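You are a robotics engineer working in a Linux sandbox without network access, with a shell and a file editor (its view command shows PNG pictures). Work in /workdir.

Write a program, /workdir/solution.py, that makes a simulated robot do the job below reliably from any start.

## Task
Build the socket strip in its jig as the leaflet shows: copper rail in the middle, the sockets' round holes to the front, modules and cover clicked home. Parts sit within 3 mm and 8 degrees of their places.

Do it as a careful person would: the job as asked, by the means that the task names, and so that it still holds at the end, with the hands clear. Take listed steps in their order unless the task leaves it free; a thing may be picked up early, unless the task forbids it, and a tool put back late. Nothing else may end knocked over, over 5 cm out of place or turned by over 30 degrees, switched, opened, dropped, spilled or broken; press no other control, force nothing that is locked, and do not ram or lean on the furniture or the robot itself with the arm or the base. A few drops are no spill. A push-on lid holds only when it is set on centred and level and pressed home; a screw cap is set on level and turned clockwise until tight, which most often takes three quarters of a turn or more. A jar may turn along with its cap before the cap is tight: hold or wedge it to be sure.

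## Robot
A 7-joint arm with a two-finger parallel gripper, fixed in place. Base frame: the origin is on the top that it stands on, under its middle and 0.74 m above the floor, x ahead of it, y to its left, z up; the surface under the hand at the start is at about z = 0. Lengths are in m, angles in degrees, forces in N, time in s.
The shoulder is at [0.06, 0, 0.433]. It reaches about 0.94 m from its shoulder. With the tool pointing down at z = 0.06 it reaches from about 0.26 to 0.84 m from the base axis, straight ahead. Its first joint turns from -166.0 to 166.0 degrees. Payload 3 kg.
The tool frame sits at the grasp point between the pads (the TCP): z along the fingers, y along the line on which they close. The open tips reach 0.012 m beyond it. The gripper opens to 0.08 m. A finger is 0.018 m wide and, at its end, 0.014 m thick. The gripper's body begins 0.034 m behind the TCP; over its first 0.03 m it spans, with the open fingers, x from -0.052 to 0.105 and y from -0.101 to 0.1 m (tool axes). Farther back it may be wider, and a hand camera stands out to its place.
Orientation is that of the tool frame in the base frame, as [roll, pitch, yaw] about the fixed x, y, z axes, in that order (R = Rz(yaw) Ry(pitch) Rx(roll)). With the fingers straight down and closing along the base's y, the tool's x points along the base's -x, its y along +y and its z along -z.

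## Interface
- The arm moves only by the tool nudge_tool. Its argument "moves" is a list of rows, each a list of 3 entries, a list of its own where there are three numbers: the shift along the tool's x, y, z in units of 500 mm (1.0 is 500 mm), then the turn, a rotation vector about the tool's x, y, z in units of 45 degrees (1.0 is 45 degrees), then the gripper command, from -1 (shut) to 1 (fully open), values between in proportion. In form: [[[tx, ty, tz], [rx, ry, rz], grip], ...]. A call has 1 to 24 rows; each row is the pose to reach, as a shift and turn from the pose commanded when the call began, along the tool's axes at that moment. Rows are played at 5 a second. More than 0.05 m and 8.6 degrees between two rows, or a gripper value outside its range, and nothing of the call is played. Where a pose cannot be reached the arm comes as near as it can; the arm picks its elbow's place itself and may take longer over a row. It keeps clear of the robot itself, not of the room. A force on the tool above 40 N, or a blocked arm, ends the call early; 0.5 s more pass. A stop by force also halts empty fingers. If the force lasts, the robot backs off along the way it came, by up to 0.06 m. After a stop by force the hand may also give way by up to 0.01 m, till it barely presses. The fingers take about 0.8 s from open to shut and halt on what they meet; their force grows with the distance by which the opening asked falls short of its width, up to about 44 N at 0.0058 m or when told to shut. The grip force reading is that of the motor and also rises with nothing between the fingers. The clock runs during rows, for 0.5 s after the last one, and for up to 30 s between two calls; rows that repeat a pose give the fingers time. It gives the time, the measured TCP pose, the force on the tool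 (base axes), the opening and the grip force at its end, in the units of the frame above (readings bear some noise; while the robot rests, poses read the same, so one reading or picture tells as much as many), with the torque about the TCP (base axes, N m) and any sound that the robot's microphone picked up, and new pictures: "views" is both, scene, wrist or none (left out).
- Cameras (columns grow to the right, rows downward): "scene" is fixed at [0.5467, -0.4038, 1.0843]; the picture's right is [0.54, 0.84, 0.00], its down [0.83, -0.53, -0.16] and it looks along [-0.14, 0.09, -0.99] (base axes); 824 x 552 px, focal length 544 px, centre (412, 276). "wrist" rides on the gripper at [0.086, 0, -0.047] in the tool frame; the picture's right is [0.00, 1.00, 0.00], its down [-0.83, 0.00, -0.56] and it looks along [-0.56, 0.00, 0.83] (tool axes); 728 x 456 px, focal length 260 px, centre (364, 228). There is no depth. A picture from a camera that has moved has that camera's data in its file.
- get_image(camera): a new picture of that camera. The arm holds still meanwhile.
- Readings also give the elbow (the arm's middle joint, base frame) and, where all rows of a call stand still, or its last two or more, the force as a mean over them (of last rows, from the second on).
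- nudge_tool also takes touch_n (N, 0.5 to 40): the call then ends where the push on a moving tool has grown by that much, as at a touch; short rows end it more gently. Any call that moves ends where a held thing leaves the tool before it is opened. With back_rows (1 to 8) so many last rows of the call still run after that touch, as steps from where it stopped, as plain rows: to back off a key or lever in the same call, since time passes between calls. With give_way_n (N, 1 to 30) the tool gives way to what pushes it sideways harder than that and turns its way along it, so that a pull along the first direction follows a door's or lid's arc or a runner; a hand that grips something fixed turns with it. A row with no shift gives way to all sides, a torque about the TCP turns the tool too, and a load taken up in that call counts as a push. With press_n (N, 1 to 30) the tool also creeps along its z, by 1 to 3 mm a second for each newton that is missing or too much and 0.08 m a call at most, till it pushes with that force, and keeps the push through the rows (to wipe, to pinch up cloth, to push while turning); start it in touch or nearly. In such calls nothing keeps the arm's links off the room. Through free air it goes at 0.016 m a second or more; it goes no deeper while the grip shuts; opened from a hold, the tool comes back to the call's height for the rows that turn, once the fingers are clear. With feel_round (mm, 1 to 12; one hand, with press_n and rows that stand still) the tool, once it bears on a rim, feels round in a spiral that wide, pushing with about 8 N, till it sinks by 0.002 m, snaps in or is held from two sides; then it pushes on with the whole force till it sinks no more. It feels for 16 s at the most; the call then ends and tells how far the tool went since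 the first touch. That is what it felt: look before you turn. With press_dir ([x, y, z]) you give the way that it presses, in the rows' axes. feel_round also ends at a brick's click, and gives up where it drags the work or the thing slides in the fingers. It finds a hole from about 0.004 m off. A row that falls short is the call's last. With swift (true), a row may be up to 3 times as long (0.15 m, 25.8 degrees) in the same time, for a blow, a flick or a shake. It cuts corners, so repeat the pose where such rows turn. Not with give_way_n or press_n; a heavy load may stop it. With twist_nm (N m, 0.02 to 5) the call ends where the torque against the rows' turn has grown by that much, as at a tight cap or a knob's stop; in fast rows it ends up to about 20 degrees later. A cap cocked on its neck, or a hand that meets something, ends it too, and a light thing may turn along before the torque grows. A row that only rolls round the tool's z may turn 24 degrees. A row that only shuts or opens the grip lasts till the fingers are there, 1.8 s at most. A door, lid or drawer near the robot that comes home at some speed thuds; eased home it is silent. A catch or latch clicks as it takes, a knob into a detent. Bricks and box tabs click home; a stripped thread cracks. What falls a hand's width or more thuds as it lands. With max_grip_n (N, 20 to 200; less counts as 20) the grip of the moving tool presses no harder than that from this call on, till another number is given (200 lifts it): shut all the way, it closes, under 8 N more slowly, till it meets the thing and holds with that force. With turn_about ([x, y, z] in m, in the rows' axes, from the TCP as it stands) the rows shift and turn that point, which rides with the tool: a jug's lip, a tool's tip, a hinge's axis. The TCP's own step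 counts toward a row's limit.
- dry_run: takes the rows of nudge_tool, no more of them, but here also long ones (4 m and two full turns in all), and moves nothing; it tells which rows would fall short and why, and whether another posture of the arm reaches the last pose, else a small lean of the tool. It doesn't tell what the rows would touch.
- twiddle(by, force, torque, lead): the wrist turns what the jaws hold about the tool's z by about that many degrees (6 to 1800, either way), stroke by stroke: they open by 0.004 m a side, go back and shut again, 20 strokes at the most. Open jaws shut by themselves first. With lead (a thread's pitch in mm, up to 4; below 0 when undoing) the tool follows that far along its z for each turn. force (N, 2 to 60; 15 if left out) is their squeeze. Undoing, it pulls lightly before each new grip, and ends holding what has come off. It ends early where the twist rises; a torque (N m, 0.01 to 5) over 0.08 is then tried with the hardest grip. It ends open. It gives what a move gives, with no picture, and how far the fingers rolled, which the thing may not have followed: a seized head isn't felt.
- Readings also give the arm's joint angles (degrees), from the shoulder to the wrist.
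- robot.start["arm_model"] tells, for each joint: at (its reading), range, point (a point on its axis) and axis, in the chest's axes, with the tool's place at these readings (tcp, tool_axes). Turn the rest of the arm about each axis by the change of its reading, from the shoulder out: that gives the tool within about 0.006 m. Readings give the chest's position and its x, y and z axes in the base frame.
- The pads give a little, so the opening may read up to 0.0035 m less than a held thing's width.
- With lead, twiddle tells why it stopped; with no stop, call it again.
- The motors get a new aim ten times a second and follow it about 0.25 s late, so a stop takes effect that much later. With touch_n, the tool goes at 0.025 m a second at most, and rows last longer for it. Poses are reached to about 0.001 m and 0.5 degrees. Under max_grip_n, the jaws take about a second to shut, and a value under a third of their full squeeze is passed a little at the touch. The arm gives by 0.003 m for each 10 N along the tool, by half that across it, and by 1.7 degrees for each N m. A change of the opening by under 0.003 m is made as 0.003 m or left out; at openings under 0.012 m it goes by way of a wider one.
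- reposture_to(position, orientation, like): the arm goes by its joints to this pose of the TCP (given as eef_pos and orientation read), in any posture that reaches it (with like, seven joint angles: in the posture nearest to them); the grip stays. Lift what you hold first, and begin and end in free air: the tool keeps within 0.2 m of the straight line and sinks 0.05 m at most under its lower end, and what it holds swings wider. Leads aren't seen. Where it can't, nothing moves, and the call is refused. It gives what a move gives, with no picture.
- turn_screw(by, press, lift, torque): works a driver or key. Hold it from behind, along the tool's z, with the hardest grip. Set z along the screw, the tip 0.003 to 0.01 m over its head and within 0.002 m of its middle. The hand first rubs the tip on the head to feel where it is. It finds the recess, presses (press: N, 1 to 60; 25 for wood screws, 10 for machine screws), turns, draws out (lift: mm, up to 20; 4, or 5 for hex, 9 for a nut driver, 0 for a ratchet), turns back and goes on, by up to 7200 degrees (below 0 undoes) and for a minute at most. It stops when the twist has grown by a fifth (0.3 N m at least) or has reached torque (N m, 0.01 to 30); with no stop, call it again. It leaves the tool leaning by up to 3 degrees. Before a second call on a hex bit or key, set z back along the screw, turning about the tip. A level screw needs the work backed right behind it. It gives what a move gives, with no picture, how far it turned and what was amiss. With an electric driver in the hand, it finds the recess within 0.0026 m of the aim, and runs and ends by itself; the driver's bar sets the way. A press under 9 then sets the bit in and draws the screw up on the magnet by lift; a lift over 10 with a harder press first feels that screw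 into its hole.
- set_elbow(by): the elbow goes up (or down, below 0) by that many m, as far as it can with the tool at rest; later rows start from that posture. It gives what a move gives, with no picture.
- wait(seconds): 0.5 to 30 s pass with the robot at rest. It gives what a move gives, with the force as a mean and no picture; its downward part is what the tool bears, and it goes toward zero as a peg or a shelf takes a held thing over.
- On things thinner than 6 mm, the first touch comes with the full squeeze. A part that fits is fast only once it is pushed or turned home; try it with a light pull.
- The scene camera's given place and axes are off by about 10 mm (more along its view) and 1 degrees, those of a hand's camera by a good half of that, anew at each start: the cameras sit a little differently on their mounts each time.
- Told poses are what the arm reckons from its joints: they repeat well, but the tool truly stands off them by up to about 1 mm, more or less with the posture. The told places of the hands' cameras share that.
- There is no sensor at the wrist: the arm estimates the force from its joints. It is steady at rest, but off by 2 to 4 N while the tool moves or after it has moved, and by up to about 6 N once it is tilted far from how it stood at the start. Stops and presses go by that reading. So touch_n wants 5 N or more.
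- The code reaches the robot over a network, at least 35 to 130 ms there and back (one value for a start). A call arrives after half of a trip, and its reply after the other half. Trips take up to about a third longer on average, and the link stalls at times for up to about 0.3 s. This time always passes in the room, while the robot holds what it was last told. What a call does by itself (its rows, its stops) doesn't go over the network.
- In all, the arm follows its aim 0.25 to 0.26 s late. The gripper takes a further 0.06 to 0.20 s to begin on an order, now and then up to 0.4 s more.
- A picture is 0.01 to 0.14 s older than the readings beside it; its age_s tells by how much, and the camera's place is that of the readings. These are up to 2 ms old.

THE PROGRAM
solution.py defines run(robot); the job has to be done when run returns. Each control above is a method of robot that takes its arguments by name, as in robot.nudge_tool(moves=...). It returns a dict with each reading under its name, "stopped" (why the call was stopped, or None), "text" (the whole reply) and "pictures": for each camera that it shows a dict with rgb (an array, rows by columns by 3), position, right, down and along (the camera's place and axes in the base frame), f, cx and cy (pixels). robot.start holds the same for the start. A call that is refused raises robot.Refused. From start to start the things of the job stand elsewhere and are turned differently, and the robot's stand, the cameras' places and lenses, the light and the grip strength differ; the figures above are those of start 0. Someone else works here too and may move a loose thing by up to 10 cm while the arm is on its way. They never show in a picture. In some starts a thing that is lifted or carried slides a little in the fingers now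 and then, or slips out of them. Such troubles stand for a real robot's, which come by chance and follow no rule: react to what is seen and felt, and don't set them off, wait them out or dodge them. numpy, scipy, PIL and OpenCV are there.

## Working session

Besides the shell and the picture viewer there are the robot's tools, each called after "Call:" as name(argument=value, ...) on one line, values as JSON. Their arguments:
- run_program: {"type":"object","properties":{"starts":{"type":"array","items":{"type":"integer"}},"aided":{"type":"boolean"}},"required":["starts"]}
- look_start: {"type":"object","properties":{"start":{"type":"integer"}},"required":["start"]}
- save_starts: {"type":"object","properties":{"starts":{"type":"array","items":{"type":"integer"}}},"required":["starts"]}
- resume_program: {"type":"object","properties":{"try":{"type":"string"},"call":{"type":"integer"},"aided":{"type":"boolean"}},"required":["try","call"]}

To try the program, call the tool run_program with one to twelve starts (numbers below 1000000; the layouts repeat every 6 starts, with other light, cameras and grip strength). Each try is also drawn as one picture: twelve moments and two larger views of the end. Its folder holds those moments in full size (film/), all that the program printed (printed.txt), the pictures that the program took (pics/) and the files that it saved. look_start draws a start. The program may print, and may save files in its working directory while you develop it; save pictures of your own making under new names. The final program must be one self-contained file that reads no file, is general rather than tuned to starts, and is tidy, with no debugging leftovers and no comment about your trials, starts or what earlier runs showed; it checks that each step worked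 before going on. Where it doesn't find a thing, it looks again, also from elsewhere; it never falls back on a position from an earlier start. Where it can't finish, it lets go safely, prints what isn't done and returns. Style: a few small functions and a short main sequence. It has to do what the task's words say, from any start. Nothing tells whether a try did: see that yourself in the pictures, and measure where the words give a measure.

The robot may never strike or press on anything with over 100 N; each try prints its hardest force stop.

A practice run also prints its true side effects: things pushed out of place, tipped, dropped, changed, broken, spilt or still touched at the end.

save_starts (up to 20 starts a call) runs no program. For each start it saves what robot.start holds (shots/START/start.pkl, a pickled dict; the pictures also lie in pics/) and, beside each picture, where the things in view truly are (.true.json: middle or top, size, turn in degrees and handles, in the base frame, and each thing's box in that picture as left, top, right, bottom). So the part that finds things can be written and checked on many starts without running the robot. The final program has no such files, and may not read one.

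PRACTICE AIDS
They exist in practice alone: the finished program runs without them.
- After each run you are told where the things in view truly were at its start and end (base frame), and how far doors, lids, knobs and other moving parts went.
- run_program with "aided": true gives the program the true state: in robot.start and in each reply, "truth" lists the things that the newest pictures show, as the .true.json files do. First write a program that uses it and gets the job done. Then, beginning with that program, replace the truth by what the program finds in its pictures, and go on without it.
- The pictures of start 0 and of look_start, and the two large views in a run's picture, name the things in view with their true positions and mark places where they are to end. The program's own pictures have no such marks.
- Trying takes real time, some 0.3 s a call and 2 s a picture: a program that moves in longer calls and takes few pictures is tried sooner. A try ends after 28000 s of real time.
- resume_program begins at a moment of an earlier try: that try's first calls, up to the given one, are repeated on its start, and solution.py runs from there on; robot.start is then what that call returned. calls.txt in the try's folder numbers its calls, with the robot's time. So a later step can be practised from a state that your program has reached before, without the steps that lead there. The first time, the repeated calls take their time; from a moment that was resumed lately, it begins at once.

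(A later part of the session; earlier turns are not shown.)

Call:
run_program(starts=[49,46,51,55,56,57,58,59,60,61,62,63], aided=true)

```text
start 49: the program ran to its end; ended at 1054 s after 754 calls; force stops 0; side effects: none; picture: runs/040_start49/film.png
truly, at the start (base frame, m): bottom shell middle [0.3, -0.685, 0.007], turned 91.0 degrees; brass rail middle [0.08, -0.45, 0.013], turned 90.0 degrees; copper rail middle [0.05, -0.45, 0.013], turned 90.0 degrees; brass rail middle [0.11, -0.45, 0.013], turned 90.0 degrees; cord boot middle [0.133, -0.191, 0.014], turned 115.0 degrees; socket module middle [0.179, -0.705, 0.018], turned 91.0 degrees; socket module middle [0.201, -0.776, 0.018], turned 92.0 degrees; socket module middle [0.043, -0.643, 0.018], turned 67.0 degrees; socket module middle [0.112, -0.792, 0.018], turned 72.0 degrees; switch module middle [0.212, -0.14, 0.019], turned 114.0 degrees; breaker module middle [0.278, -0.236, 0.02], turned 60.0 degrees; charger module middle [-0.004, -0.37, 0.018], turned 107.0 degrees; surge module middle [0.03, -0.22, 0.018], turned 95.0 degrees; strip cover middle [0.343, -0.268, 0.016], turned 90.0 degrees
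truly, at the end (base frame, m): bottom shell middle [0.2, -0.441, 0.015], turned 90.0 degrees; cord boot middle [0.2, -0.616, 0.026], turned 90.0 degrees; socket module middle [0.2, -0.394, 0.03], turned 90.0 degrees; socket module middle [0.2, -0.44, 0.03], turned 90.0 degrees; socket module middle [0.2, -0.348, 0.03], turned 90.0 degrees; socket module middle [0.2, -0.486, 0.03], turned 90.0 degrees; switch module middle [0.2, -0.576, 0.031], turned 90.0 degrees; breaker module middle [0.2, -0.549, 0.032], turned 89.0 degrees; charger module middle [0.2, -0.302, 0.03], turned 90.0 degrees; surge module middle [0.2, -0.526, 0.03], turned 90.0 degrees; strip cover middle [0.2, -0.45, 0.032], turned 90.0 degrees; leaflet middle [-0.159, -0.505, 0.133], turned 87.0 degrees
shell: it didn't go in
shell: it didn't go in
shell: it didn't go in
!   swing [ -74.   32.   -0.  139.   -0.    9. -164.] off 1.0 z83 t179 F[1.2, -0.7, -0.3] w0.0 g32.2 stopped=the held thing left the tool; the commanded pose is now the measured one
brass: the fingers are empty
brass: the fingers are empty
socket: it didn't go in
socket: it didn't go in
socket: it didn't go in
socket: it didn't go in
socket: it didn't go in
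socket: it didn't go in
socket: it didn't go in
socket: it didn't go in
socket: it didn't go in
boot: it didn't go in
boot: it didn't go in
boot: it didn't go in
boot: it didn't go in
boot: it didn't go in
boot: it didn't go in
boot: it didn't go in

start 46: the program ran to its end; ended at 652 s after 428 calls; force stops 0; side effects: none; picture: runs/040_start46/film.png
truly, at the start (base frame, m): bottom shell middle [0.27, -0.303, 0.007], turned -7.0 degrees; brass rail middle [0.45, -0.08, 0.013], turned 0.0 degrees; copper rail middle [0.45, -0.05, 0.013], turned 0.0 degrees; brass rail middle [0.45, -0.11, 0.013], turned 0.0 degrees; cord boot middle [0.792, -0.145, 0.014], turned -26.0 degrees; socket module middle [0.188, -0.172, 0.018], turned -6.0 degrees; socket module middle [0.062, -0.205, 0.018], turned 24.0 degrees; socket module middle [0.263, -0.073, 0.018], turned 0.0 degrees; socket module middle [0.192, -0.013, 0.018], turned 29.0 degrees; switch module middle [0.718, -0.191, 0.019], turned 8.0 degrees; breaker module middle [0.719, -0.135, 0.02], turned 15.0 degrees; charger module middle [0.659, -0.081, 0.018], turned -24.0 degrees; surge module middle [0.726, -0.069, 0.018], turned -30.0 degrees; strip cover middle [0.706, -0.313, 0.016], turned 8.0 degrees; leaflet middle [0.494, 0.119, 0.133], turned -16.0 degrees
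truly, at the end (base frame, m): bottom shell middle [0.459, -0.2, 0.015], turned 0.0 degrees; cord boot middle [0.284, -0.199, 0.026], turned 0.0 degrees; socket module middle [0.461, -0.2, 0.03], turned 0.0 degrees; socket module middle [0.507, -0.2, 0.03], turned 0.0 degrees; socket module middle [0.415, -0.2, 0.03], turned 1.0 degrees; socket module middle [0.553, -0.199, 0.03], turned 0.0 degrees; switch module middle [0.324, -0.2, 0.031], turned 0.0 degrees; breaker module middle [0.351, -0.2, 0.032], turned 0.0 degrees; charger module middle [0.598, -0.199, 0.03], turned 0.0 degrees; surge module middle [0.374, -0.2, 0.03], turned 0.0 degrees; strip cover middle [0.45, -0.2, 0.032], turned 0.0 degrees; leaflet middle [0.494, 0.119, 0.133], turned -16.0 degrees
socket: the hand met something

start 51: the program ran to its end; ended at 753 s after 482 calls; force stops 1, the hardest at 40 N; side effects: none; picture: runs/040_start51/film.png
truly, at the start (base frame, m): bottom shell middle [0.299, -0.324, 0.007], turned 3.0 degrees; brass rail middle [0.45, -0.08, 0.013], turned 0.0 degrees; copper rail middle [0.45, -0.05, 0.013], turned 0.0 degrees; brass rail middle [0.45, -0.11, 0.013], turned 0.0 degrees; cord boot middle [0.753, -0.107, 0.014], turned -20.0 degrees; socket module middle [0.176, -0.239, 0.018], turned -9.0 degrees; socket module middle [0.057, -0.269, 0.018], turned 16.0 degrees; socket module middle [0.25, -0.034, 0.018], turned 13.0 degrees; socket module middle [0.185, -0.089, 0.018], turned 4.0 degrees; switch module middle [0.736, -0.212, 0.019], turned -3.0 degrees; breaker module middle [0.788, -0.229, 0.02], turned -24.0 degrees; charger module middle [0.585, -0.096, 0.018], turned 35.0 degrees; surge module middle [0.659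, -0.109, 0.018], turned 14.0 degrees; strip cover middle [0.704, -0.315, 0.016], turned 4.0 degrees
truly, at the end (base frame, m): bottom shell middle [0.459, -0.2, 0.015], turned 0.0 degrees; cord boot middle [0.285, -0.201, 0.026], turned 0.0 degrees; socket module middle [0.462, -0.2, 0.03], turned 0.0 degrees; socket module middle [0.416, -0.2, 0.03], turned 0.0 degrees; socket module middle [0.508, -0.2, 0.03], turned 0.0 degrees; socket module middle [0.554, -0.2, 0.03], turned 0.0 degrees; switch module middle [0.324, -0.2, 0.031], turned 0.0 degrees; breaker module middle [0.351, -0.2, 0.032], turned 0.0 degrees; charger module middle [0.598, -0.2, 0.03], turned 0.0 degrees; surge module middle [0.374, -0.2, 0.03], turned 0.0 degrees; strip cover middle [0.451, -0.2, 0.032], turned 0.0 degrees; leaflet middle [0.514, 0.086, 0.133], turned 1.0 degrees
socket: the fingers are empty
!   refused it found no way there; nothing moved
boot: it didn't go in
boot: it didn't go in
boot: it didn't go in
boot: it didn't go in
boot: it didn't go in

start 55: the program ran to its end; ended at 713 s after 443 calls; force stops 0; side effects: none; picture: runs/040_start55/film.png
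truly, at the start (base frame, m): bottom shell middle [0.3, -0.685, 0.007], turned 91.0 degrees; brass rail middle [0.08, -0.45, 0.013], turned 90.0 degrees; copper rail middle [0.05, -0.45, 0.013], turned 90.0 degrees; brass rail middle [0.11, -0.45, 0.013], turned 90.0 degrees; cord boot middle [0.133, -0.191, 0.014], turned 115.0 degrees; socket module middle [0.179, -0.705, 0.018], turned 91.0 degrees; socket module middle [0.201, -0.776, 0.018], turned 92.0 degrees; socket module middle [0.043, -0.643, 0.018], turned 67.0 degrees; socket module middle [0.112, -0.792, 0.018], turned 72.0 degrees; switch module middle [0.212, -0.14, 0.019], turned 114.0 degrees; breaker module middle [0.278, -0.236, 0.02], turned 60.0 degrees; charger module middle [-0.004, -0.37, 0.018], turned 107.0 degrees; surge module middle [0.03, -0.22, 0.018], turned 95.0 degrees; strip cover middle [0.343, -0.268, 0.016], turned 90.0 degrees
truly, at the end (base frame, m): bottom shell middle [0.2, -0.442, 0.015], turned 90.0 degrees; cord boot middle [0.2, -0.616, 0.026], turned 90.0 degrees; socket module middle [0.2, -0.394, 0.03], turned 90.0 degrees; socket module middle [0.2, -0.44, 0.03], turned 90.0 degrees; socket module middle [0.2, -0.348, 0.03], turned 90.0 degrees; socket module middle [0.2, -0.486, 0.03], turned 90.0 degrees; switch module middle [0.2, -0.577, 0.031], turned 90.0 degrees; breaker module middle [0.2, -0.55, 0.032], turned 90.0 degrees; charger module middle [0.2, -0.303, 0.03], turned 90.0 degrees; surge module middle [0.2, -0.527, 0.03], turned 90.0 degrees; strip cover middle [0.2, -0.45, 0.032], turned 90.0 degrees; leaflet middle [-0.159, -0.505, 0.133], turned 87.0 degrees
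socket: it didn't go in

start 56: the program ran to its end; ended at 600 s after 401 calls; force stops 0; side effects: none; picture: runs/040_start56/film.png
truly, at the start (base frame, m): bottom shell middle [0.176, -0.364, 0.007], turned 2.0 degrees; brass rail middle [0.4, -0.13, 0.013], turned 0.0 degrees; copper rail middle [0.4, -0.1, 0.013], turned 0.0 degrees; brass rail middle [0.4, -0.16, 0.013], turned 0.0 degrees; cord boot middle [0.754, -0.121, 0.014], turned -6.0 degrees; socket module middle [0.13, -0.247, 0.018], turned -6.0 degrees; socket module middle [0.04, -0.205, 0.018], turned 8.0 degrees; socket module middle [0.256, -0.1, 0.018], turned 31.0 degrees; switch module middle [0.684, -0.141, 0.019], turned 24.0 degrees; breaker module middle [0.759, -0.294, 0.02], turned 18.0 degrees; charger module middle [0.543, -0.143, 0.018], turned -8.0 degrees; surge module middle [0.658, -0.206, 0.018], turned -10.0 degrees; strip cover middle [0.609, -0.356, 0.016], turned 0.0 degrees; leaflet middle [0.421, 0.053, 0.133], turned 1.0 degrees
truly, at the end (base frame, m): bottom shell middle [0.409, -0.25, 0.015], turned 0.0 degrees; cord boot middle [0.235, -0.25, 0.026], turned 0.0 degrees; socket module middle [0.365, -0.25, 0.03], turned 0.0 degrees; socket module middle [0.457, -0.25, 0.03], turned 0.0 degrees; socket module middle [0.411, -0.25, 0.03], turned 0.0 degrees; socket module middle [0.503, -0.25, 0.03], turned 0.0 degrees; switch module middle [0.274, -0.25, 0.031], turned 0.0 degrees; breaker module middle [0.301, -0.25, 0.032], turned 0.0 degrees; charger module middle [0.548, -0.25, 0.03], turned 0.0 degrees; surge module middle [0.324, -0.25, 0.03], turned 0.0 degrees; strip cover middle [0.4, -0.25, 0.032], turned 0.0 degrees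; leaflet middle [0.421, 0.053, 0.133], turned 1.0 degrees

start 57: the program ran to its end; ended at 271 s after 103 calls; force stops 1, the hardest at 40 N; side effects: none; picture: runs/040_start57/film.png
truly, at the start (base frame, m): bottom shell middle [0.299, -0.324, 0.007], turned 3.0 degrees; brass rail middle [0.45, -0.08, 0.013], turned 0.0 degrees; copper rail middle [0.45, -0.05, 0.013], turned 0.0 degrees; brass rail middle [0.45, -0.11, 0.013], turned 0.0 degrees; cord boot middle [0.753, -0.107, 0.014], turned -20.0 degrees; socket module middle [0.176, -0.239, 0.018], turned -9.0 degrees; socket module middle [0.057, -0.269, 0.018], turned 16.0 degrees; socket module middle [0.25, -0.034, 0.018], turned 13.0 degrees; socket module middle [0.185, -0.089, 0.018], turned 4.0 degrees; switch module middle [0.736, -0.212, 0.019], turned -3.0 degrees; breaker module middle [0.788, -0.229, 0.02], turned -24.0 degrees; charger module middle [0.585, -0.096, 0.018], turned 35.0 degrees; surge module middle [0.659, -0.109, 0.018], turned 14.0 degrees; strip cover middle [0.704, -0.315, 0.016], turned 4.0 degrees
truly, at the end (base frame, m): bottom shell middle [0.458, -0.2, 0.015], turned 0.0 degrees; brass rail middle [0.45, -0.08, 0.013], turned 0.0 degrees; copper rail middle [0.428, -0.05, 0.013], turned 0.0 degrees; brass rail middle [0.45, -0.11, 0.013], turned 0.0 degrees; cord boot middle [0.753, -0.107, 0.014], turned -20.0 degrees; socket module middle [0.176, -0.239, 0.018], turned -9.0 degrees; socket module middle [0.057, -0.269, 0.018], turned 16.0 degrees; socket module middle [0.25, -0.034, 0.018], turned 13.0 degrees; socket module middle [0.185, -0.089, 0.018], turned 4.0 degrees; switch module middle [0.736, -0.212, 0.019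], turned -3.0 degrees; breaker module middle [0.788, -0.229, 0.02], turned -24.0 degrees; charger module middle [0.585, -0.096, 0.018], turned 35.0 degrees; surge module middle [0.659, -0.109, 0.018], turned 14.0 degrees; strip cover middle [0.704, -0.315, 0.016], turned 4.0 degrees; leaflet middle [0.514, 0.086, 0.133], turned 1.0 degrees
copper: the fingers are empty
Stopped, as the copper can't be reached. Not put in: copper, brass, brass, socket, socket, socket, socket, charger, surge, switch, breaker, boot, cove

start 58: the program ran to its end; ended at 755 s after 492 calls; force stops 0; side effects: none; picture: runs/040_start58/film.png
truly, at the start (base frame, m): bottom shell middle [0.27, -0.302, 0.007], turned -7.0 degrees; brass rail middle [0.45, -0.08, 0.013], turned 0.0 degrees; copper rail middle [0.45, -0.05, 0.013], turned 0.0 degrees; brass rail middle [0.45, -0.11, 0.013], turned 0.0 degrees; cord boot middle [0.792, -0.144, 0.014], turned -26.0 degrees; socket module middle [0.188, -0.172, 0.018], turned -6.0 degrees; socket module middle [0.062, -0.205, 0.018], turned 24.0 degrees; socket module middle [0.263, -0.073, 0.018], turned 0.0 degrees; socket module middle [0.192, -0.013, 0.018], turned 29.0 degrees; switch module middle [0.718, -0.191, 0.019], turned 8.0 degrees; breaker module middle [0.719, -0.134, 0.02], turned 15.0 degrees; charger module middle [0.659, -0.081, 0.018], turned -24.0 degrees; surge module middle [0.726, -0.069, 0.018], turned -30.0 degrees; strip cover middle [0.706, -0.313, 0.016], turned 8.0 degrees; leaflet middle [0.494, 0.119, 0.133], turned -16.0 degrees
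truly, at the end (base frame, m): bottom shell middle [0.458, -0.2, 0.015], turned 0.0 degrees; cord boot middle [0.284, -0.199, 0.026], turned -1.0 degrees; socket module middle [0.46, -0.2, 0.03], turned 0.0 degrees; socket module middle [0.507, -0.2, 0.03], turned 0.0 degrees; socket module middle [0.414, -0.2, 0.03], turned 0.0 degrees; socket module middle [0.553, -0.2, 0.03], turned 0.0 degrees; switch module middle [0.323, -0.2, 0.031], turned 1.0 degrees; breaker module middle [0.35, -0.2, 0.032], turned 0.0 degrees; charger module middle [0.597, -0.2, 0.03], turned 0.0 degrees; surge module middle [0.373, -0.2, 0.03], turned 0.0 degrees; strip cover middle [0.45, -0.2, 0.032], turned 0.0 degrees; leaflet middle [0.494, 0.119, 0.133], turned -16.0 degrees
boot: the fingers are empty
boot: it didn't go in
boot: it didn't go in
boot: it didn't go in

start 59: the program ran to its end; ended at 389 s after 242 calls; force stops 0; side effects: none; picture: runs/040_start59/film.png
truly, at the start (base frame, m): bottom shell middle [0.247, -0.371, 0.007], turned 8.0 degrees; brass rail middle [0.4, -0.13, 0.013], turned 0.0 degrees; copper rail middle [0.4, -0.1, 0.013], turned 0.0 degrees; brass rail middle [0.4, -0.16, 0.013], turned 0.0 degrees; cord boot middle [0.704, -0.178, 0.014], turned 43.0 degrees; socket module middle [0.147, -0.232, 0.018], turned 31.0 degrees; socket module middle [0.01, -0.209, 0.018], turned -38.0 degrees; socket module middle [0.225, -0.058, 0.018], turned 7.0 degrees; socket module middle [0.209, -0.126, 0.018], turned 2.0 degrees; switch module middle [0.654, -0.3, 0.019], turned 2.0 degrees; breaker module middle [0.701, -0.245, 0.02], turned 8.0 degrees; charger module middle [0.619, -0.114, 0.018], turned 13.0 degrees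; surge module middle [0.623, -0.199, 0.018], turned -3.0 degrees; strip cover middle [0.633, -0.378, 0.016], turned 5.0 degrees; leaflet middle [0.477, 0.041, 0.133], turned 1.0 degrees
truly, at the end (base frame, m): bottom shell middle [0.408, -0.249, 0.015], turned 0.0 degrees; brass rail middle [0.433, -0.265, 0.019], turned 0.0 degrees; copper rail middle [0.433, -0.249, 0.019], turned 0.0 degrees; brass rail middle [0.433, -0.234, 0.019], turned 0.0 degrees; cord boot middle [0.704, -0.178, 0.014], turned 43.0 degrees; socket module middle [0.365, -0.249, 0.031], turned 0.0 degrees; socket module middle [0.411, -0.25, 0.03], turned 0.0 degrees; socket module middle [0.223, 0.009, 0.018], turned 15.0 degrees; socket module middle [0.457, -0.25, 0.03], turned 0.0 degrees; switch module middle [0.654, -0.3, 0.019], turned 2.0 degrees; breaker module middle [0.701, -0.245, 0.02], turned 8.0 degrees; charger module middle [0.619, -0.114, 0.018], turned 13.0 degrees; surge module middle [0.623, -0.199, 0.018], turned -3.0 degrees; strip cover middle [0.633, -0.378, 0.016], turned 5.0 degrees; leaflet middle [0.477, 0.041, 0.133], turned 1.0 degrees
!   refused it found no way there; nothing moved
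Stopped, as the socket can't be reached. Not put in: socket, charger, surge, switch, breaker, boot, cover.

start 60: the program ran to its end; ended at 655 s after 430 calls; force stops 0; side effects: none; picture: runs/040_start60/film.png
truly, at the start (base frame, m): bottom shell middle [0.293, -0.337, 0.007], turned -3.0 degrees; brass rail middle [0.452, -0.079, 0.013], turned 0.0 degrees; copper rail middle [0.45, -0.05, 0.013], turned 0.0 degrees; brass rail middle [0.44, -0.109, 0.013], turned 0.0 degrees; cord boot middle [0.761, -0.023, 0.014], turned 35.0 degrees; socket module middle [0.2, -0.252, 0.018], turned 13.0 degrees; socket module middle [0.05, -0.295, 0.018], turned -15.0 degrees; socket module middle [0.263, -0.102, 0.018], turned -14.0 degrees; socket module middle [0.117, -0.185, 0.018], turned 15.0 degrees; switch module middle [0.701, -0.204, 0.019], turned 0.0 degrees; breaker module middle [0.801, -0.166, 0.02], turned -24.0 degrees; charger module middle [0.561, -0.002, 0.018], turned 4.0 degrees; surge module middle [0.731, -0.147, 0.018], turned -11.0 degrees; strip cover middle [0.696, -0.313, 0.016], turned 6.0 degrees; leaflet middle [0.543, 0.142, 0.133], turned 1.0 degrees
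truly, at the end (base frame, m): bottom shell middle [0.458, -0.2, 0.015], turned 0.0 degrees; cord boot middle [0.284, -0.199, 0.026], turned -1.0 degrees; socket module middle [0.46, -0.2, 0.03], turned 0.0 degrees; socket module middle [0.414, -0.2, 0.03], turned 0.0 degrees; socket module middle [0.507, -0.2, 0.03], turned 0.0 degrees; socket module middle [0.553, -0.2, 0.03], turned 0.0 degrees; switch module middle [0.323, -0.2, 0.031], turned -1.0 degrees; breaker module middle [0.35, -0.2, 0.032], turned 0.0 degrees; charger module middle [0.597, -0.2, 0.03], turned 0.0 degrees; surge module middle [0.373, -0.2, 0.03], turned 0.0 degrees; strip cover middle [0.45, -0.2, 0.032], turned 0.0 degrees; leaflet middle [0.543, 0.142, 0.133], turned 1.0 degrees
copper: the fingers are empty
charger: it didn't go in

start 61: the program ran to its end; ended at 644 s after 413 calls; force stops 0; side effects: none; picture: runs/040_start61/film.png
truly, at the start (base frame, m): bottom shell middle [0.3, -0.684, 0.007], turned 91.0 degrees; brass rail middle [0.08, -0.45, 0.013], turned 90.0 degrees; copper rail middle [0.05, -0.45, 0.013], turned 90.0 degrees; brass rail middle [0.11, -0.45, 0.013], turned 90.0 degrees; cord boot middle [0.133, -0.191, 0.014], turned 115.0 degrees; socket module middle [0.179, -0.705, 0.018], turned 91.0 degrees; socket module middle [0.201, -0.776, 0.018], turned 92.0 degrees; socket module middle [0.044, -0.643, 0.018], turned 67.0 degrees; socket module middle [0.112, -0.792, 0.018], turned 72.0 degrees; switch module middle [0.212, -0.14, 0.019], turned 114.0 degrees; breaker module middle [0.278, -0.236, 0.02], turned 60.0 degrees; strip cover middle [0.343, -0.267, 0.016], turned 90.0 degrees; leaflet middle [-0.159,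 -0.505, 0.133], turned 87.0 degrees
truly, at the end (base frame, m): bottom shell middle [0.2, -0.442, 0.015], turned 90.0 degrees; cord boot middle [0.201, -0.617, 0.026], turned 90.0 degrees; socket module middle [0.201, -0.394, 0.03], turned 90.0 degrees; socket module middle [0.2, -0.44, 0.03], turned 90.0 degrees; socket module middle [0.201, -0.348, 0.03], turned 90.0 degrees; socket module middle [0.2, -0.486, 0.03], turned 90.0 degrees; switch module middle [0.2, -0.577, 0.031], turned 90.0 degrees; breaker module middle [0.2, -0.55, 0.032], turned 90.0 degrees; charger module middle [0.201, -0.303, 0.03], turned 90.0 degrees; surge module middle [0.2, -0.527, 0.03], turned 90.0 degrees; strip cover middle [0.2, -0.45, 0.032], turned 90.0 degrees; leaflet middle [-0.159, -0.505, 0.133], turned 87.0 degrees

start 62: the program ran to its end; ended at 645 s after 425 calls; force stops 0; side effects: none; picture: runs/040_start62/film.png
truly, at the start (base frame, m): bottom shell middle [0.176, -0.364, 0.007], turned 2.0 degrees; brass rail middle [0.4, -0.13, 0.013], turned 0.0 degrees; copper rail middle [0.4, -0.1, 0.013], turned 0.0 degrees; brass rail middle [0.4, -0.16, 0.013], turned 0.0 degrees; cord boot middle [0.754, -0.121, 0.014], turned -6.0 degrees; socket module middle [0.13, -0.247, 0.018], turned -6.0 degrees; socket module middle [0.04, -0.205, 0.018], turned 8.0 degrees; socket module middle [0.256, -0.1, 0.018], turned 31.0 degrees; socket module middle [0.145, -0.152, 0.018], turned -6.0 degrees; switch module middle [0.684, -0.141, 0.019], turned 24.0 degrees; breaker module middle [0.759, -0.294, 0.02], turned 18.0 degrees; charger module middle [0.543, -0.143, 0.018], turned -8.0 degrees; surge module middle [0.658, -0.206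, 0.018], turned -10.0 degrees; strip cover middle [0.609, -0.356, 0.016], turned 0.0 degrees; leaflet middle [0.421, 0.053, 0.133], turned 1.0 degrees
truly, at the end (base frame, m): bottom shell middle [0.408, -0.25, 0.015], turned 0.0 degrees; cord boot middle [0.233, -0.25, 0.026], turned 0.0 degrees; socket module middle [0.364, -0.25, 0.03], turned 0.0 degrees; socket module middle [0.457, -0.25, 0.03], turned 0.0 degrees; socket module middle [0.41, -0.25, 0.03], turned 0.0 degrees; socket module middle [0.502, -0.25, 0.03], turned 0.0 degrees; switch module middle [0.273, -0.25, 0.031], turned 0.0 degrees; breaker module middle [0.3, -0.25, 0.032], turned 0.0 degrees; charger module middle [0.547, -0.25, 0.03], turned 0.0 degrees; surge module middle [0.323, -0.25, 0.03], turned 0.0 degrees; strip cover middle [0.4, -0.25, 0.032], turned 0.0 degrees; leaflet middle [0.421, 0.053, 0.133], turned 1.0 degrees
socket: it didn't go in

start 63: the program ran to its end; ended at 637 s after 407 calls; force stops 0; side effects: none; picture: runs/040_start63/film.png
truly, at the start (base frame, m): bottom shell middle [0.299, -0.324, 0.007], turned 3.0 degrees; brass rail middle [0.45, -0.08, 0.013], turned 0.0 degrees; copper rail middle [0.45, -0.05, 0.013], turned 0.0 degrees; brass rail middle [0.45, -0.11, 0.013], turned 0.0 degrees; cord boot middle [0.753, -0.107, 0.014], turned -20.0 degrees; socket module middle [0.176, -0.239, 0.018], turned -9.0 degrees; socket module middle [0.057, -0.269, 0.018], turned 16.0 degrees; socket module middle [0.25, -0.034, 0.018], turned 12.0 degrees; socket module middle [0.185, -0.089, 0.018], turned 4.0 degrees; switch module middle [0.736, -0.212, 0.019], turned -3.0 degrees; breaker module middle [0.788, -0.23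, 0.02], turned -24.0 degrees; charger module middle [0.584, -0.097, 0.018], turned 35.0 degrees; surge module middle [0.659, -0.11, 0.018], turned 14.0 degrees; strip cover middle [0.704, -0.315, 0.016], turned 4.0 degrees; leaflet middle [0.514, 0.086, 0.133], turned 1.0 degrees
truly, at the end (base frame, m): bottom shell middle [0.458, -0.2, 0.015], turned 0.0 degrees; cord boot middle [0.284, -0.2, 0.026], turned 0.0 degrees; socket module middle [0.461, -0.2, 0.03], turned 0.0 degrees; socket module middle [0.415, -0.2, 0.03], turned 0.0 degrees; socket module middle [0.507, -0.2, 0.03], turned 0.0 degrees; socket module middle [0.553, -0.2, 0.03], turned 0.0 degrees; switch module middle [0.323, -0.2, 0.031], turned 0.0 degrees; breaker module middle [0.35, -0.2, 0.032], turned 0.0 degrees; charger module middle [0.597, -0.2, 0.03], turned 0.0 degrees; surge module middle [0.373, -0.2, 0.03], turned 0.0 degrees; strip cover middle [0.45, -0.2, 0.032], turned 0.0 degrees; leaflet middle [0.514, 0.086, 0.133], turned 1.0 degrees
socket: the fingers are empty
!   swing [-37.  14.  -0. 165.  -0.   1. -38.] off 84.0 z73 t481 F[0.3, 1.8, 1.0] w0.0 g15.7 stopped=the held thing left the tool; the commanded pose is now the measured one
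switch: the fingers are empty
```

```bash
cd /workdir; tail -32 runs/040_start57/log.txt | cut -c1-200; echo; tail -22 runs/040_start59/log.txt | cut -c1-200; grep -n "find socket" runs/040_start59/log.txt | head
```

```text
    move make_room [ 0.5  0.2  0.5 -0.3  0.2  0. ] t220 F[0.7, 1.3, 1.4] w0.0 g28.5
    move make_room [-0.3  0.8  9.7 -0.3  0.2  0. ] t222 F[0.6, 0.0, -0.2] w0.0 g29.1
    move make_room [-0.5 -4.3 16.7  0.3  0.2  0. ] t223 F[10.6, 2.3, 2.6] w0.0 g28.6
    move make_room [ 0.5 -6.3 16.6  0.3  0.1 -0.3] t224 F[13.5, 0.7, 4.3] w0.0 g28.9
    move make_room [-0.2 -0.9 43.1  0.7 -0.2 -0.3] t225 F[4.7, 1.4, -8.3] w0.0 g0.1 stopped=stopped in row 3: the force on the tool passed its limit at 40 N (the readings are from after the stop); the
    move hunt [-0.1  0.5 -0.2 -0.3  0.3  0.1] t226 F[0.6, 0.8, -2.0] w12.0 g0.0
    swing [-10.  32.  -0. 157.   0.  -9. -95.] off 4.0 z61 t228 F[-0.2, 0.3, -1.3] w12.0 g0.0
    swing [-51.  30.  19. 131.  20.  36.  39.] off 2.0 z122 t231 F[-0.1, 1.1, 0.1] w12.0 g0.1
  look v24 bias [-0.   0.7  0.1]
  TRUTH copper rail [0.428, -0.05, 0.013] 0.0 tilt 0 [0.006, 0.019]
    swing [-13.  26.  -6. 136.  -8.  43. -12.] off 0.0 z122 t241 F[-0.3, 0.9, 0.0] w12.0 g0.0
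  look v25 bias [-0.   0.7 -0.4]
  TRUTH copper rail [0.428, -0.05, 0.013] 0.0 tilt 0 [0.006, 0.019]
    swing [-52.  19.  27. 155.  37.  23.  28.] off 1.0 z121 t243 F[0.8, 2.3, -1.1] w12.0 g0.1
  look v26 bias [-0.3  0.7  0.2]
  TRUTH copper rail [0.428, -0.05, 0.013] 0.0 tilt 0 [0.006, 0.019]
  shine copper copper 0.99 (428.0,-49.0,7.6) yaw -179.8 tilt 0.9
  shine copper copper 0.99 (428.0,-49.0,7.6) yaw -179.8 tilt 1.0
  shine copper flat rail 0.0 (418.0,-44.6,19.0) yaw -179.8 tilt 0.9
  shine copper flat rail 0.0 (434.6,-44.6,18.9) yaw -179.8 tilt 1.1
  shine copper flat rail 0.0 (424.5,-44.6,18.9) yaw -179.8 tilt 0.8
  shine copper flat rail 0.0 (410.0,-44.7,19.1) yaw -179.8 tilt 0.9
  shine copper flat rail 0.5 (426.3,-44.3,5.0) yaw -179.8 tilt 1.8
  shine copper flat rail 0.42 (426.4,-44.2,4.8) yaw -179.7 tilt 3.4
  recover copper [0.66, 0.4] (428.0,-49.0,7.6) yaw -179.8 tilt 1.0 29s
    swing [-13.  32.   0. 152.  -0.  -5.  77.] off 1.0 z61 t258 F[0.3, 0.0, 0.3] w12.0 g0.1
  look v27 bias [-0.4  0.8  0.4]
  hunted copper (427.9,-48.9,5.1) yaw -179.8 tilt 0.7 False [0.43, 0.73, 0.75]
  plan copper (427.9,-48.9,5.1) yaw -179.8 tilt 0.7 None  1.2 76s
  drag None 12s
Stopped, as the copper can't be reached. Not put in: copper, brass, brass, socket, socket, socket, socket, charger, surge, switch, breaker, boot, cover.
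    move stand_down [-0.2 -0.1 -0.4 -0.1 -0.1  0. ] t271 F[1.6, -0.2, -0.8] w12.0 g0.1

    move push_home [-0.8 -0.1 -6.   0.3 -0.2 -0. ] t361 F[-4.4, 0.7, 17.3] w45.2 g36.3
    move push_home [-0.7 -0.1 -4.   0.3 -0.1 -0. ] t362 F[-0.8, -0.2, 11.2] w45.2 g37.1 heard=snap
    move grip [-0.5  0.1 -4.   0.3 -0.1 -0. ] t364 F[0.3, -0.3, 0.1] w58.3 g0.0
    move let_go [-0.1 -0.   0.3  0.3 -0.1 -0. ] t366 F[0.5, 0.2, -1.2] w58.3 g0.0
  look v35 bias [-0.5 -1.1  0.5]
  base [-0.  -0.1  0.   0.  -0.  -0.1] 0.49
  sits socket [ 1.   0.2 -0.1 -0.1 -0.9  0.1] 0.6
== socket real 1307s
  plan socket (223.9,-58.7,0.0) yaw 8.0 tilt 0.0 (0, 0, 20, 0) via (237.0,-372.4,0.0) yaw 7.9 tilt 0.0 2.5 7s
    swing [-32.  24.  -0. 142.  -0.  14. -32.] off 0.0 z127 t372 F[0.6, -0.6, -0.1] w58.3 g0.0
    swing [ -58.   26.   10.  156.  -35.    9. -108.] off 0.0 z77 t375 F[1.1, -1.5, -0.5] w58.3 g0.1
    swing [ -85.   28.   19.  171.  -70.    4. -184.] off 1.0 z92 t377 F[1.5, -1.1, -1.5] w58.3 g0.1
!   refused it found no way there; nothing moved
    move <genexpr> [ 0.4  0.1  0.4 -0.  -0.1  0.2] t378 F[0.8, -0.6, 0.3] w58.3 g0.0
    move <genexpr> [ 0.   0.1  0.3  0.1  0.  -0.2] t379 F[1.7, -1.4, 0.0] w58.3 g0.1
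    swing [ -64.   32.    4.  170.  -61.   -6. -189.] off 25.0 z71 t379 F[1.7, -1.4, 0.0] w58.3 g0.1
    move grip [ 0.2 -0.2  0.5 -0.1 -0.2 -0.1] t381 F[1.8, -1.3, 0.0] w68.4 g0.0
  look v36 bias [-0.9 -0.8  0.4]
  find socket [(0.67, 0.67)] (221.6,8.0,0.0) yaw 15.7 tilt 0.0 [ 7.  66.4 -0.   0.  -0.   7.7] 2s
  plan socket (221.6,8.0,0.0) yaw 15.7 tilt 0.0 None  1.2 8s
Stopped, as the socket can't be reached. Not put in: socket, charger, surge, switch, breaker, boot, cover.
    move stand_down [-0.2 24.  67.7  0.1 -0.1 -0. ] t389 F[0.7, 0.9, 0.1] w68.4 g0.2 out of reach, approached as far as the arm can=row 1 (row 1: the arm would meet the robot's body; short by 0.006 m 
38:  find socket [(0.51, 0.58)] (208.1,-127.3,0.0) yaw 2.3 tilt 0.0  28s
39:  find socket [(0.53, 0.54), (0.47, 0.53), (0.06, 0.06), (0.53, 0.54)] (9.4,-209.5,-0.0) yaw -37.8 tilt 0.0  96s
40:  find socket [(0.49, 0.54), (0.47, 0.53), (0.06, 0.06), (0.49, 0.54)] (146.3,-233.0,0.0) yaw 31.1 tilt 0.0  103s
41:  find socket [(0.47, 0.53), (0.47, 0.53), (0.06, 0.06), (0.47, 0.53)] (223.9,-58.7,0.0) yaw 8.0 tilt 0.0  106s
192:  find socket [(0.57, 0.57)] (146.6,-232.2,-0.0) yaw 31.4 tilt 0.0 [ 0.7  0.5 -0.   0.  -0.   0.3] 5s
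206:  find socket [(0.61, 0.61)] (237.3,-372.1,0.0) yaw 8.4 tilt 0.0 [ 0.4  0.3 -0.  -0.   0.   0.4] 7s
235:  find socket [(0.6, 0.6)] (9.5,-209.1,-0.0) yaw -38.3 tilt 0.0 [-0.2  0.5 -0.   0.   0.  -0.5] 4s
250:  find socket [(0.64, 0.64)] (237.6,-372.4,0.0) yaw 8.0 tilt 0.0 [ 0.6 -0.  -0.  -0.   0.   0. ] 6s
280:  find socket [(0.55, 0.55)] (208.2,-127.6,0.0) yaw 2.7 tilt 0.0 [ 0.1 -0.4 -0.  -0.  -0.   0.4] 3s
297:  find socket [(0.63, 0.63)] (237.6,-371.8,0.0) yaw 8.1 tilt 0.0 [ 0.7  0.6 -0.  -0.   0.   0.2] 4s
```

```bash
cd /workdir; for s in 49 51 58; do echo "#### $s"; grep -E "^==|  load|  base|didn't|  sits|! sits|  plan|mount8" runs/040_start$s/log.txt | cut -c1-130 | awk -v s=$s 's==49 || /boot/{p=1} p' | grep -v "^== \(copper\|brass\)" | head -120; done | head -190
```

```text
#### 49
  mount8 [9.03, -0.91, 9.37, 0.13, 0.32, 0.66] share 0.6 (199.3,-453.1,8.0) yaw 89.7 tilt 0.0
  mount8 [9.03, -0.91, 9.37, 0.13, 0.32, 0.66] share 0.6 (199.3,-453.1,8.0) yaw 89.7 tilt 0.0
== shell real 701s
  plan shell (300.2,-695.5,0.0) yaw 91.0 tilt 0.0 (180, 0, 0, 0)  2.5 1s
  load [ 0.3  0.1 -0.6  0.   0.1 -0.1] 0.65 [(0.66, [0.2, 0.1, -0.8, 0.1, 0.2, -0.1])]
  base [ 0. -0.  0.  0.  0.  0.] 0.0
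shell: it didn't go in
  load [ 0.  -0.1  0.5  0.1  0.6 -0.1] 0.62 [(0.65, [-0.0, 0.1, 0.1, 0.2, 0.9, -0.0])]
  base [ 0. -0.  0.  0.  0.  0.] 0.0
shell: it didn't go in
  load [-0.1 -0.1  0.4  0.1  0.7 -0.1] 0.56 [(0.61, [-0.2, 0.1, -0.6, 0.3, 1.5, 0.1])]
  base [ 0. -0.  0.  0.  0.  0.] 0.0
shell: it didn't go in
  load [-0.  -0.  -0.   0.1  0.4 -0. ] 0.55 [(0.6, [-0.1, 0.2, -1.0, 0.3, 1.2, 0.1])]
  base [ 0. -0.  0.  0.  0.  0.] 0.0
  base [-0.8 -0.3 -0.   0.   0.  -0.1] 0.46
  sits shell [ 1.5 -0.3 -0.1 -0.1  0.4  0. ] 0.64
  plan copper (50.4,-451.4,6.0) yaw 89.3 tilt 0.0 (180, 0, 0, -28)  2.5 1s
  load [ 0.7  0.1  0.1 -0.   0.1 -0. ] 0.56 []
  base [ 0.2 -0.2  0.  -0.   0.   0.1] 0.37
  base [ 1.1  0.1  0.  -0.   0.   0. ] 0.74
  sits copper [ 0.4 -0.3  0.4 -0.1  0.1 -0. ] 0.54
  plan brass (109.6,-451.9,6.0) yaw 89.7 tilt 0.0 (180, 0, 0, -28)  2.5 0s
  plan brass (188.4,-415.5,19.2) yaw 91.6 tilt 0.2 (180, 0, 0, -28)  2.5 75s
  load [ 0.1  0.1  0.  -0.1  0.   0. ] 0.52 []
  base [ 0.2  0.2  0.  -0.   0.   0.1] 0.69
  base [-0.4 -0.3  0.  -0.   0.   0. ] 0.7
  sits brass [-0.2  0.3  1.2  0.2  0.2  0. ] 0.52
  plan brass (79.9,-451.3,6.0) yaw 89.7 tilt 0.0 (180, 0, 0, -28)  2.5 2s
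  plan brass (79.1,-452.5,6.5) yaw 89.7 tilt 0.4 (180, 0, 0, -28)  2.5 73s
  load [ 0.   0.2 -0.1 -0.  -0.   0. ] 0.55 []
  base [ 0.3 -0.1  0.   0.   0.  -0.2] 0.68
  base [ 0.1 -0.5  0.  -0.   0.  -0. ] 0.69
  sits brass [1.  0.5 1.3 0.5 0.3 0.2] 0.57
== socket real 1156s
  plan socket (112.3,-793.6,0.0) yaw 72.8 tilt 0.0 (180, 15, 0, 0)  2.5 1s
  load [ 0.1  0.1 -0.9 -0.   0.2  0.2] 0.54 [(0.56, [0.0, 0.1, -1.0, -0.0, 0.4, 0.2])]
  base [-0.2  0.3  0.  -0.   0.   0.2] 0.75
socket: it didn't go in
  load [ 0.1  0.  -0.1  0.   0.1 -0. ] 0.57 [(0.57, [-0.0, 0.0, -0.0, 0.0, 0.2, 0.0])]
  base [-0.1  0.1  0.  -0.   0.  -0. ] 0.76
socket: it didn't go in
  load [ 0.  0. -0. -0.  0.  0.] 0.56 [(0.56, [-0.1, 0.0, 0.0, 0.0, 0.1, 0.0])]
  base [ 0.   0.1  0.  -0.   0.  -0. ] 0.75
  base [ 0.5  0.1  0.   0.   0.  -0.1] 0.73
  sits socket [ 0.1  0.  -1.  -0.4 -0.   0.1] 0.62
== socket real 1253s
  plan socket (200.9,-777.7,0.0) yaw 92.3 tilt 0.0 (180, 8, 0, 0)  2.5 1s
  load [ 0.4  0.1 -1.  -0.1  0.4  0.3] 0.59 [(0.6, [0.3, 0.1, -1.0, -0.1, 0.6, 0.3])]
  base [-0.1 -0.1  0.  -0.   0.   0. ] 0.78
  base [-0.  0. -0. -0.  0.  0.] 0.56
  sits socket [ 0.   0.3  0.1 -0.  -0.6  0.2] 0.69
== socket real 1308s
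  plan socket (176.8,-707.5,0.0) yaw 90.1 tilt 0.0 (180, 0, 0, 0)  2.5 0s
  load [ 0.6  0.1 -6.7 -0.   0.3  0. ] 0.21 [(0.6, [0.6, 0.1, -6.7, -0.0, 0.3, 0.0])]
  base [-0.   0.3 -0.  -0.   0.   0. ] 0.61
  base [-1.2 -0.4 -0.   0.   0.  -0. ] 0.48
  sits socket [ 0.8  0.3  0.9  0.  -0.8  0. ] 0.63
== socket real 1357s
  plan socket (42.3,-643.8,-0.0) yaw 66.6 tilt 0.0 (180, 0, 0, 0)  2.5 0s
  load [ 0.5  0.1 -0.4 -0.1  0.4  0. ] 0.55 [(0.57, [0.3, 0.1, -0.5, -0.2, 0.7, 0.0])]
  base [-0.   0.3  0.  -0.  -0.   0. ] 0.49
socket: it didn't go in
  load [ 0.  -0.1 -0.  -0.1  0.2  0. ] 0.59 [(0.59, [-0.2, -0.1, -0.0, -0.2, 0.4, 0.0])]
  base [ 0.  0.  0.  0. -0. -0.] 0.45
socket: it didn't go in
  load [-0.1 -0.   0.1 -0.1  0.4  0. ] 0.55 [(0.57, [-0.3, -0.0, 0.1, -0.1, 0.7, 0.1])]
  base [-0.  0.  0. -0. -0.  0.] 0.58
socket: it didn't go in
  load [-0.  -0.1 -0.  -0.1  0.2 -0. ] 0.55 [(0.56, [-0.1, -0.1, -0.0, -0.1, 0.3, -0.0])]
  base [-0.  -0.1 -0.   0.  -0.  -0. ] 0.53
socket: it didn't go in
  plan socket (42.1,-645.1,-0.0) yaw 66.8 tilt 0.0 (180, 0, 0, 0)  2.5 1s
  load [ 0.3  0.1 -0.5 -0.1  0.4  0.1] 0.54 [(0.57, [0.1, 0.1, -0.5, -0.1, 0.6, 0.1])]
  base [ 0.   0.3  0.  -0.  -0.   0. ] 0.42
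socket: it didn't go in
  load [-0.  -0.1  0.  -0.1  0.3 -0. ] 0.55 [(0.56, [-0.3, -0.0, 0.0, -0.1, 0.5, 0.0])]
  base [-0.   0.3  0.  -0.  -0.   0.1] 0.55
socket: it didn't go in
  load [-0.1  0.   0.  -0.   0.1 -0. ] 0.57 [(0.57, [-0.3, 0.0, 0.1, -0.0, 0.3, 0.0])]
  base [-0.  -0.1  0.  -0.  -0.  -0. ] 0.55
socket: it didn't go in
  plan socket (41.4,-646.4,-0.0) yaw 66.4 tilt 0.0 (180, 0, 0, 0)  2.5 0s
  load [ 0.2  0.1 -0.3  0.1  0.4 -0.1] 0.56 [(0.58, [0.0, 0.1, -0.3, 0.1, 0.7, -0.1])]
  base [-0.   0.2  0.  -0.  -0.   0. ] 0.52
  base [-0.  -0.4 -0.   0.  -0.  -0. ] 0.45
  sits socket [ 0.2  0.   0.3 -0.3 -0.  -0.1] 0.62
== charger real 1681s
  plan charger (-2.0,-372.9,-0.0) yaw 108.1 tilt 0.0 (270, 0, 0, 0) via (299.6,-694.8,0.0) yaw 90.3 tilt 0.0 2.5 7s
  plan charger (299.6,-694.8,0.0) yaw 90.3 tilt 0.0 (180, 0, 0, 0)  2.5 0s
  load [ 0.1  0.1 -0.3 -0.1 -0.1  0.1] 0.51 [(0.55, [0.4, 0.1, -0.4, -0.1, -0.7, 0.2])]
  base [ 1.   0.4  0.   0.  -0.   0. ] 0.6
  base [ 0.1  0.   0.   0.  -0.  -0. ] 0.4
  sits charger [-0.8  0.   0.1 -0.2 -0.  -0.1] 0.69
== surge real 1758s
  plan surge (31.6,-222.9,-0.0) yaw 93.5 tilt 0.0 (0, 25, 0, 0) via (299.6,-694.8,0.0) yaw -179.7 tilt 0.0 2.5 4s
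  plan surge (299.6,-694.8,0.0) yaw -179.7 tilt 0.0 (0, 0, 0, 0)  2.5 0s
  load [ 0.5 -0.   0.1 -0.1 -2.3 -0. ] 0.53 [(0.63, [0.5, -0.0, 0.1, -0.1, -2.3, -0.0])]
  base [-0.3 -0.9 -0.  -0.  -0.   0.1] 0.63
  base [ 1.   0.5  0.  -0.  -0.   0.2] 0.68
  sits surge [-0.7 -0.2  0.  -0.2 -0.4 -0.2] 0.64
== switch real 1829s
  plan switch (212.7,-144.0,-0.0) yaw 110.4 tilt 0.0 (0, 25, 0, 0) via (299.6,-694.8,0.0) yaw -179.7 tilt 0.0 2.5 5s
  plan switch (299.6,-694.8,0.0) yaw -179.7 tilt 0.0 (0, 0, 0, 0)  2.5 0s
  load [-0.8 -0.1  0.2 -0.   0.   0. ] 0.5 [(0.51, [-1.1, -0.1, 0.2, -0.0, 0.3, 0.0])]
  base [-0.5 -0.6 -0.   0.  -0.  -0.1] 0.6
  base [-0.5  0.1 -0.   0.  -0.  -0.1] 0.48
  sits switch [ 0.1 -0.  -0.1 -0.2 -0.4 -0.1] 0.55
== breaker real 1906s
  plan breaker (278.7,-239.5,0.0) yaw 60.7 tilt 0.0 (90, 0, 0, 0) via (299.6,-694.8,0.0) yaw 90.3 tilt 0.0 2.5 2s
  plan breaker (299.6,-694.8,0.0) yaw 90.3 tilt 0.0 (180, 0, 0, 0)  2.5 0s
  load [-0.7  0.3 -0.7  0.1  1.2 -0.2] 0.67 [(0.76, [-0.7, 0.3, -0.7, 0.1, 1.2, -0.2])]
  base [ 0.6 -0.1  0.   0.   0.  -0.2] 0.57
  base [-0.9 -0.5 -0.   0.   0.  -0.1] 0.57
  sits breaker [-0.8  0.4  1.2 -0.1 -0.1 -0.3] 0.68
== boot real 1961s
  plan boot (128.2,-182.3,-0.0) yaw 113.8 tilt 0.0 (0, 45, 0, 0) via (299.6,-694.8,0.0) yaw 0.3 tilt 0.0 2.5 3s
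  plan boot (299.6,-694.8,0.0) yaw 0.3 tilt 0.0 (180, 0, 0, 0)  2.5 0s
  load [-2.8  0.4 -1.2 -0.1  1.3 -0. ] 0.27 [(0.42, [-2.8, 0.4, -1.2, -0.1, 1.3, -0.0])]
  base [-0.   0.  -0.  -0.   0.   0.1] 0.66
#### 51
== boot real 1592s
  plan boot (765.1,-111.1,0.0) yaw -19.2 tilt 0.0 (180, 0, 0, 0)  2.5 0s
  load [-0.4  0.1  3.2  0.1 -4.1  0. ] 0.42 [(0.53, [-0.4, 0.1, 3.2, 0.1, -4.1, 0.0])]
  base [-0.  -0.1  0.  -0.   0.   0.1] 0.76
boot: it didn't go in
  load [-0.1  0.  -0.   0.1 -0.   0.1] 0.55 [(0.55, [-0.1, 0.0, -0.0, 0.1, 0.0, 0.1])]
  base [ 0.8  0.1  0.  -0.   0.   0. ] 0.78
boot: it didn't go in
  load [-0.2  0.   0.1  0.1 -0.   0. ] 0.55 [(0.57, [-1.0, 0.0, -1.7, 0.1, 2.8, 0.1])]
  base [-0.7 -0.2  0.   0.  -0.  -0. ] 0.78
boot: it didn't go in
  load [ 0.1  0.   0.1  0.1 -0.   0.1] 0.56 [(0.56, [0.3, 0.0, 0.1, 0.1, -0.3, 0.1])]
  base [ 0.4  0.2  0.  -0.   0.  -0. ] 0.78
boot: it didn't go in
  plan boot (764.6,-110.9,0.0) yaw -19.4 tilt 0.0 (180, 0, 0, 0)  2.5 0s
  load [-0.4  0.1  0.1  0.1 -0.1  0.1] 0.52 [(0.54, [-0.9, 0.1, 0.4, 0.1, -0.3, 0.0])]
  base [-0.  -0.3  0.   0.   0.  -0. ] 0.8
boot: it didn't go in
  load [-0.1  0.1  0.1  0.1 -0.   0. ] 0.51 [(0.52, [0.1, 0.0, 0.1, 0.1, -0.4, 0.0])]
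  base [ 0.3 -0.2  0.  -0.   0.   0. ] 0.79
  base [-0.2  0.1 -0.  -0.  -0.   0. ] 0.62
  sits boot [-0.5 -0.2  0.7  0.  -0.4  0. ] 0.6
== cover real 1866s
  plan cover (703.7,-314.8,0.0) yaw 3.9 tilt 0.0 (180, 0, 0, 0)  2.5 0s
  load [-0.2 -0.2 -0.4  0.   0.1  0.1] 0.65 [(0.65, [-0.2, -0.2, -0.4, 0.0, 0.1, 0.1])]
  base [ 0.  0.  0. -0.  0.  0.] 0.0
  base [ 0.  0.  0. -0.  0.  0.] 0.0
  sits cover [-0.3  0.3  0.4 -0.   0.   0.1] 0.81
#### 58
== boot real 1496s
  plan boot (805.3,-149.2,-0.0) yaw -25.2 tilt 0.0 (180, 0, 0, 0) via (262.3,-300.8,0.0) yaw -7.1 tilt 0.0 2.5 8s
  plan boot (873.8,-187.6,-1.0) yaw -97.5 tilt 0.8 (30, 35, 10, 5) via (262.3,-300.8,0.0) yaw -7.1 tilt 0.0 2.5 80s
  plan boot (262.3,-300.8,0.0) yaw -7.1 tilt 0.0 (180, 8, 0, 0)  2.5 1s
  load [-1.4  0.2 -1.3 -0.  -0.7  0.2] 0.37 [(0.53, [-1.4, 0.2, -1.3, -0.0, -0.7, 0.2])]
  base [ 0.3  0.1  0.  -0.   0.  -0. ] 0.81
boot: it didn't go in
  load [-0.   0.   0.  -0.   0.   0.1] 0.53 [(0.57, [2.2, 0.1, -0.8, -0.0, -3.9, 0.0])]
  base [-0.1 -0.   0.  -0.   0.   0. ] 0.8
boot: it didn't go in
  plan boot (260.6,-298.6,0.0) yaw -2.3 tilt 0.0 (180, 8, 0, 0)  2.5 1s
  load [ 2.5  0.3  0.3 -0.1 -4.2  0. ] 0.42 [(0.52, [2.5, 0.3, 0.3, -0.1, -4.2, 0.0])]
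  base [-0.  0.  0. -0.  0. -0.] 0.81
boot: it didn't go in
  load [-0.   0.   0.1 -0.  -0.   0.1] 0.53 [(0.54, [0.2, 0.0, 0.1, -0.0, -0.5, 0.1])]
  base [-0.   0.4  0.  -0.   0.  -0. ] 0.79
  base [-0.3 -0.1  0.  -0.   0.   0. ] 0.59
  sits boot [-0.1 -0.5  0.8  0.  -0.2 -0.1] 0.56
== cover real 1818s
  plan cover (708.1,-312.5,0.0) yaw 8.4 tilt 0.0 (180, 0, 0, 0)  2.5 0s
  load [0.2 0.1 0.1 0.1 0.1 0.3] 0.59 [(0.59, [0.1, 0.1, 0.1, 0.0, 0.1, 0.3])]
  base [ 0.  0.  0.  0.  0. -0.] 0.0
  base [ 0.  0.  0.  0.  0. -0.] 0.0
  sits cover [ 0.1  0.3  0.7  0.  -0.  -0.1] 0.77
```

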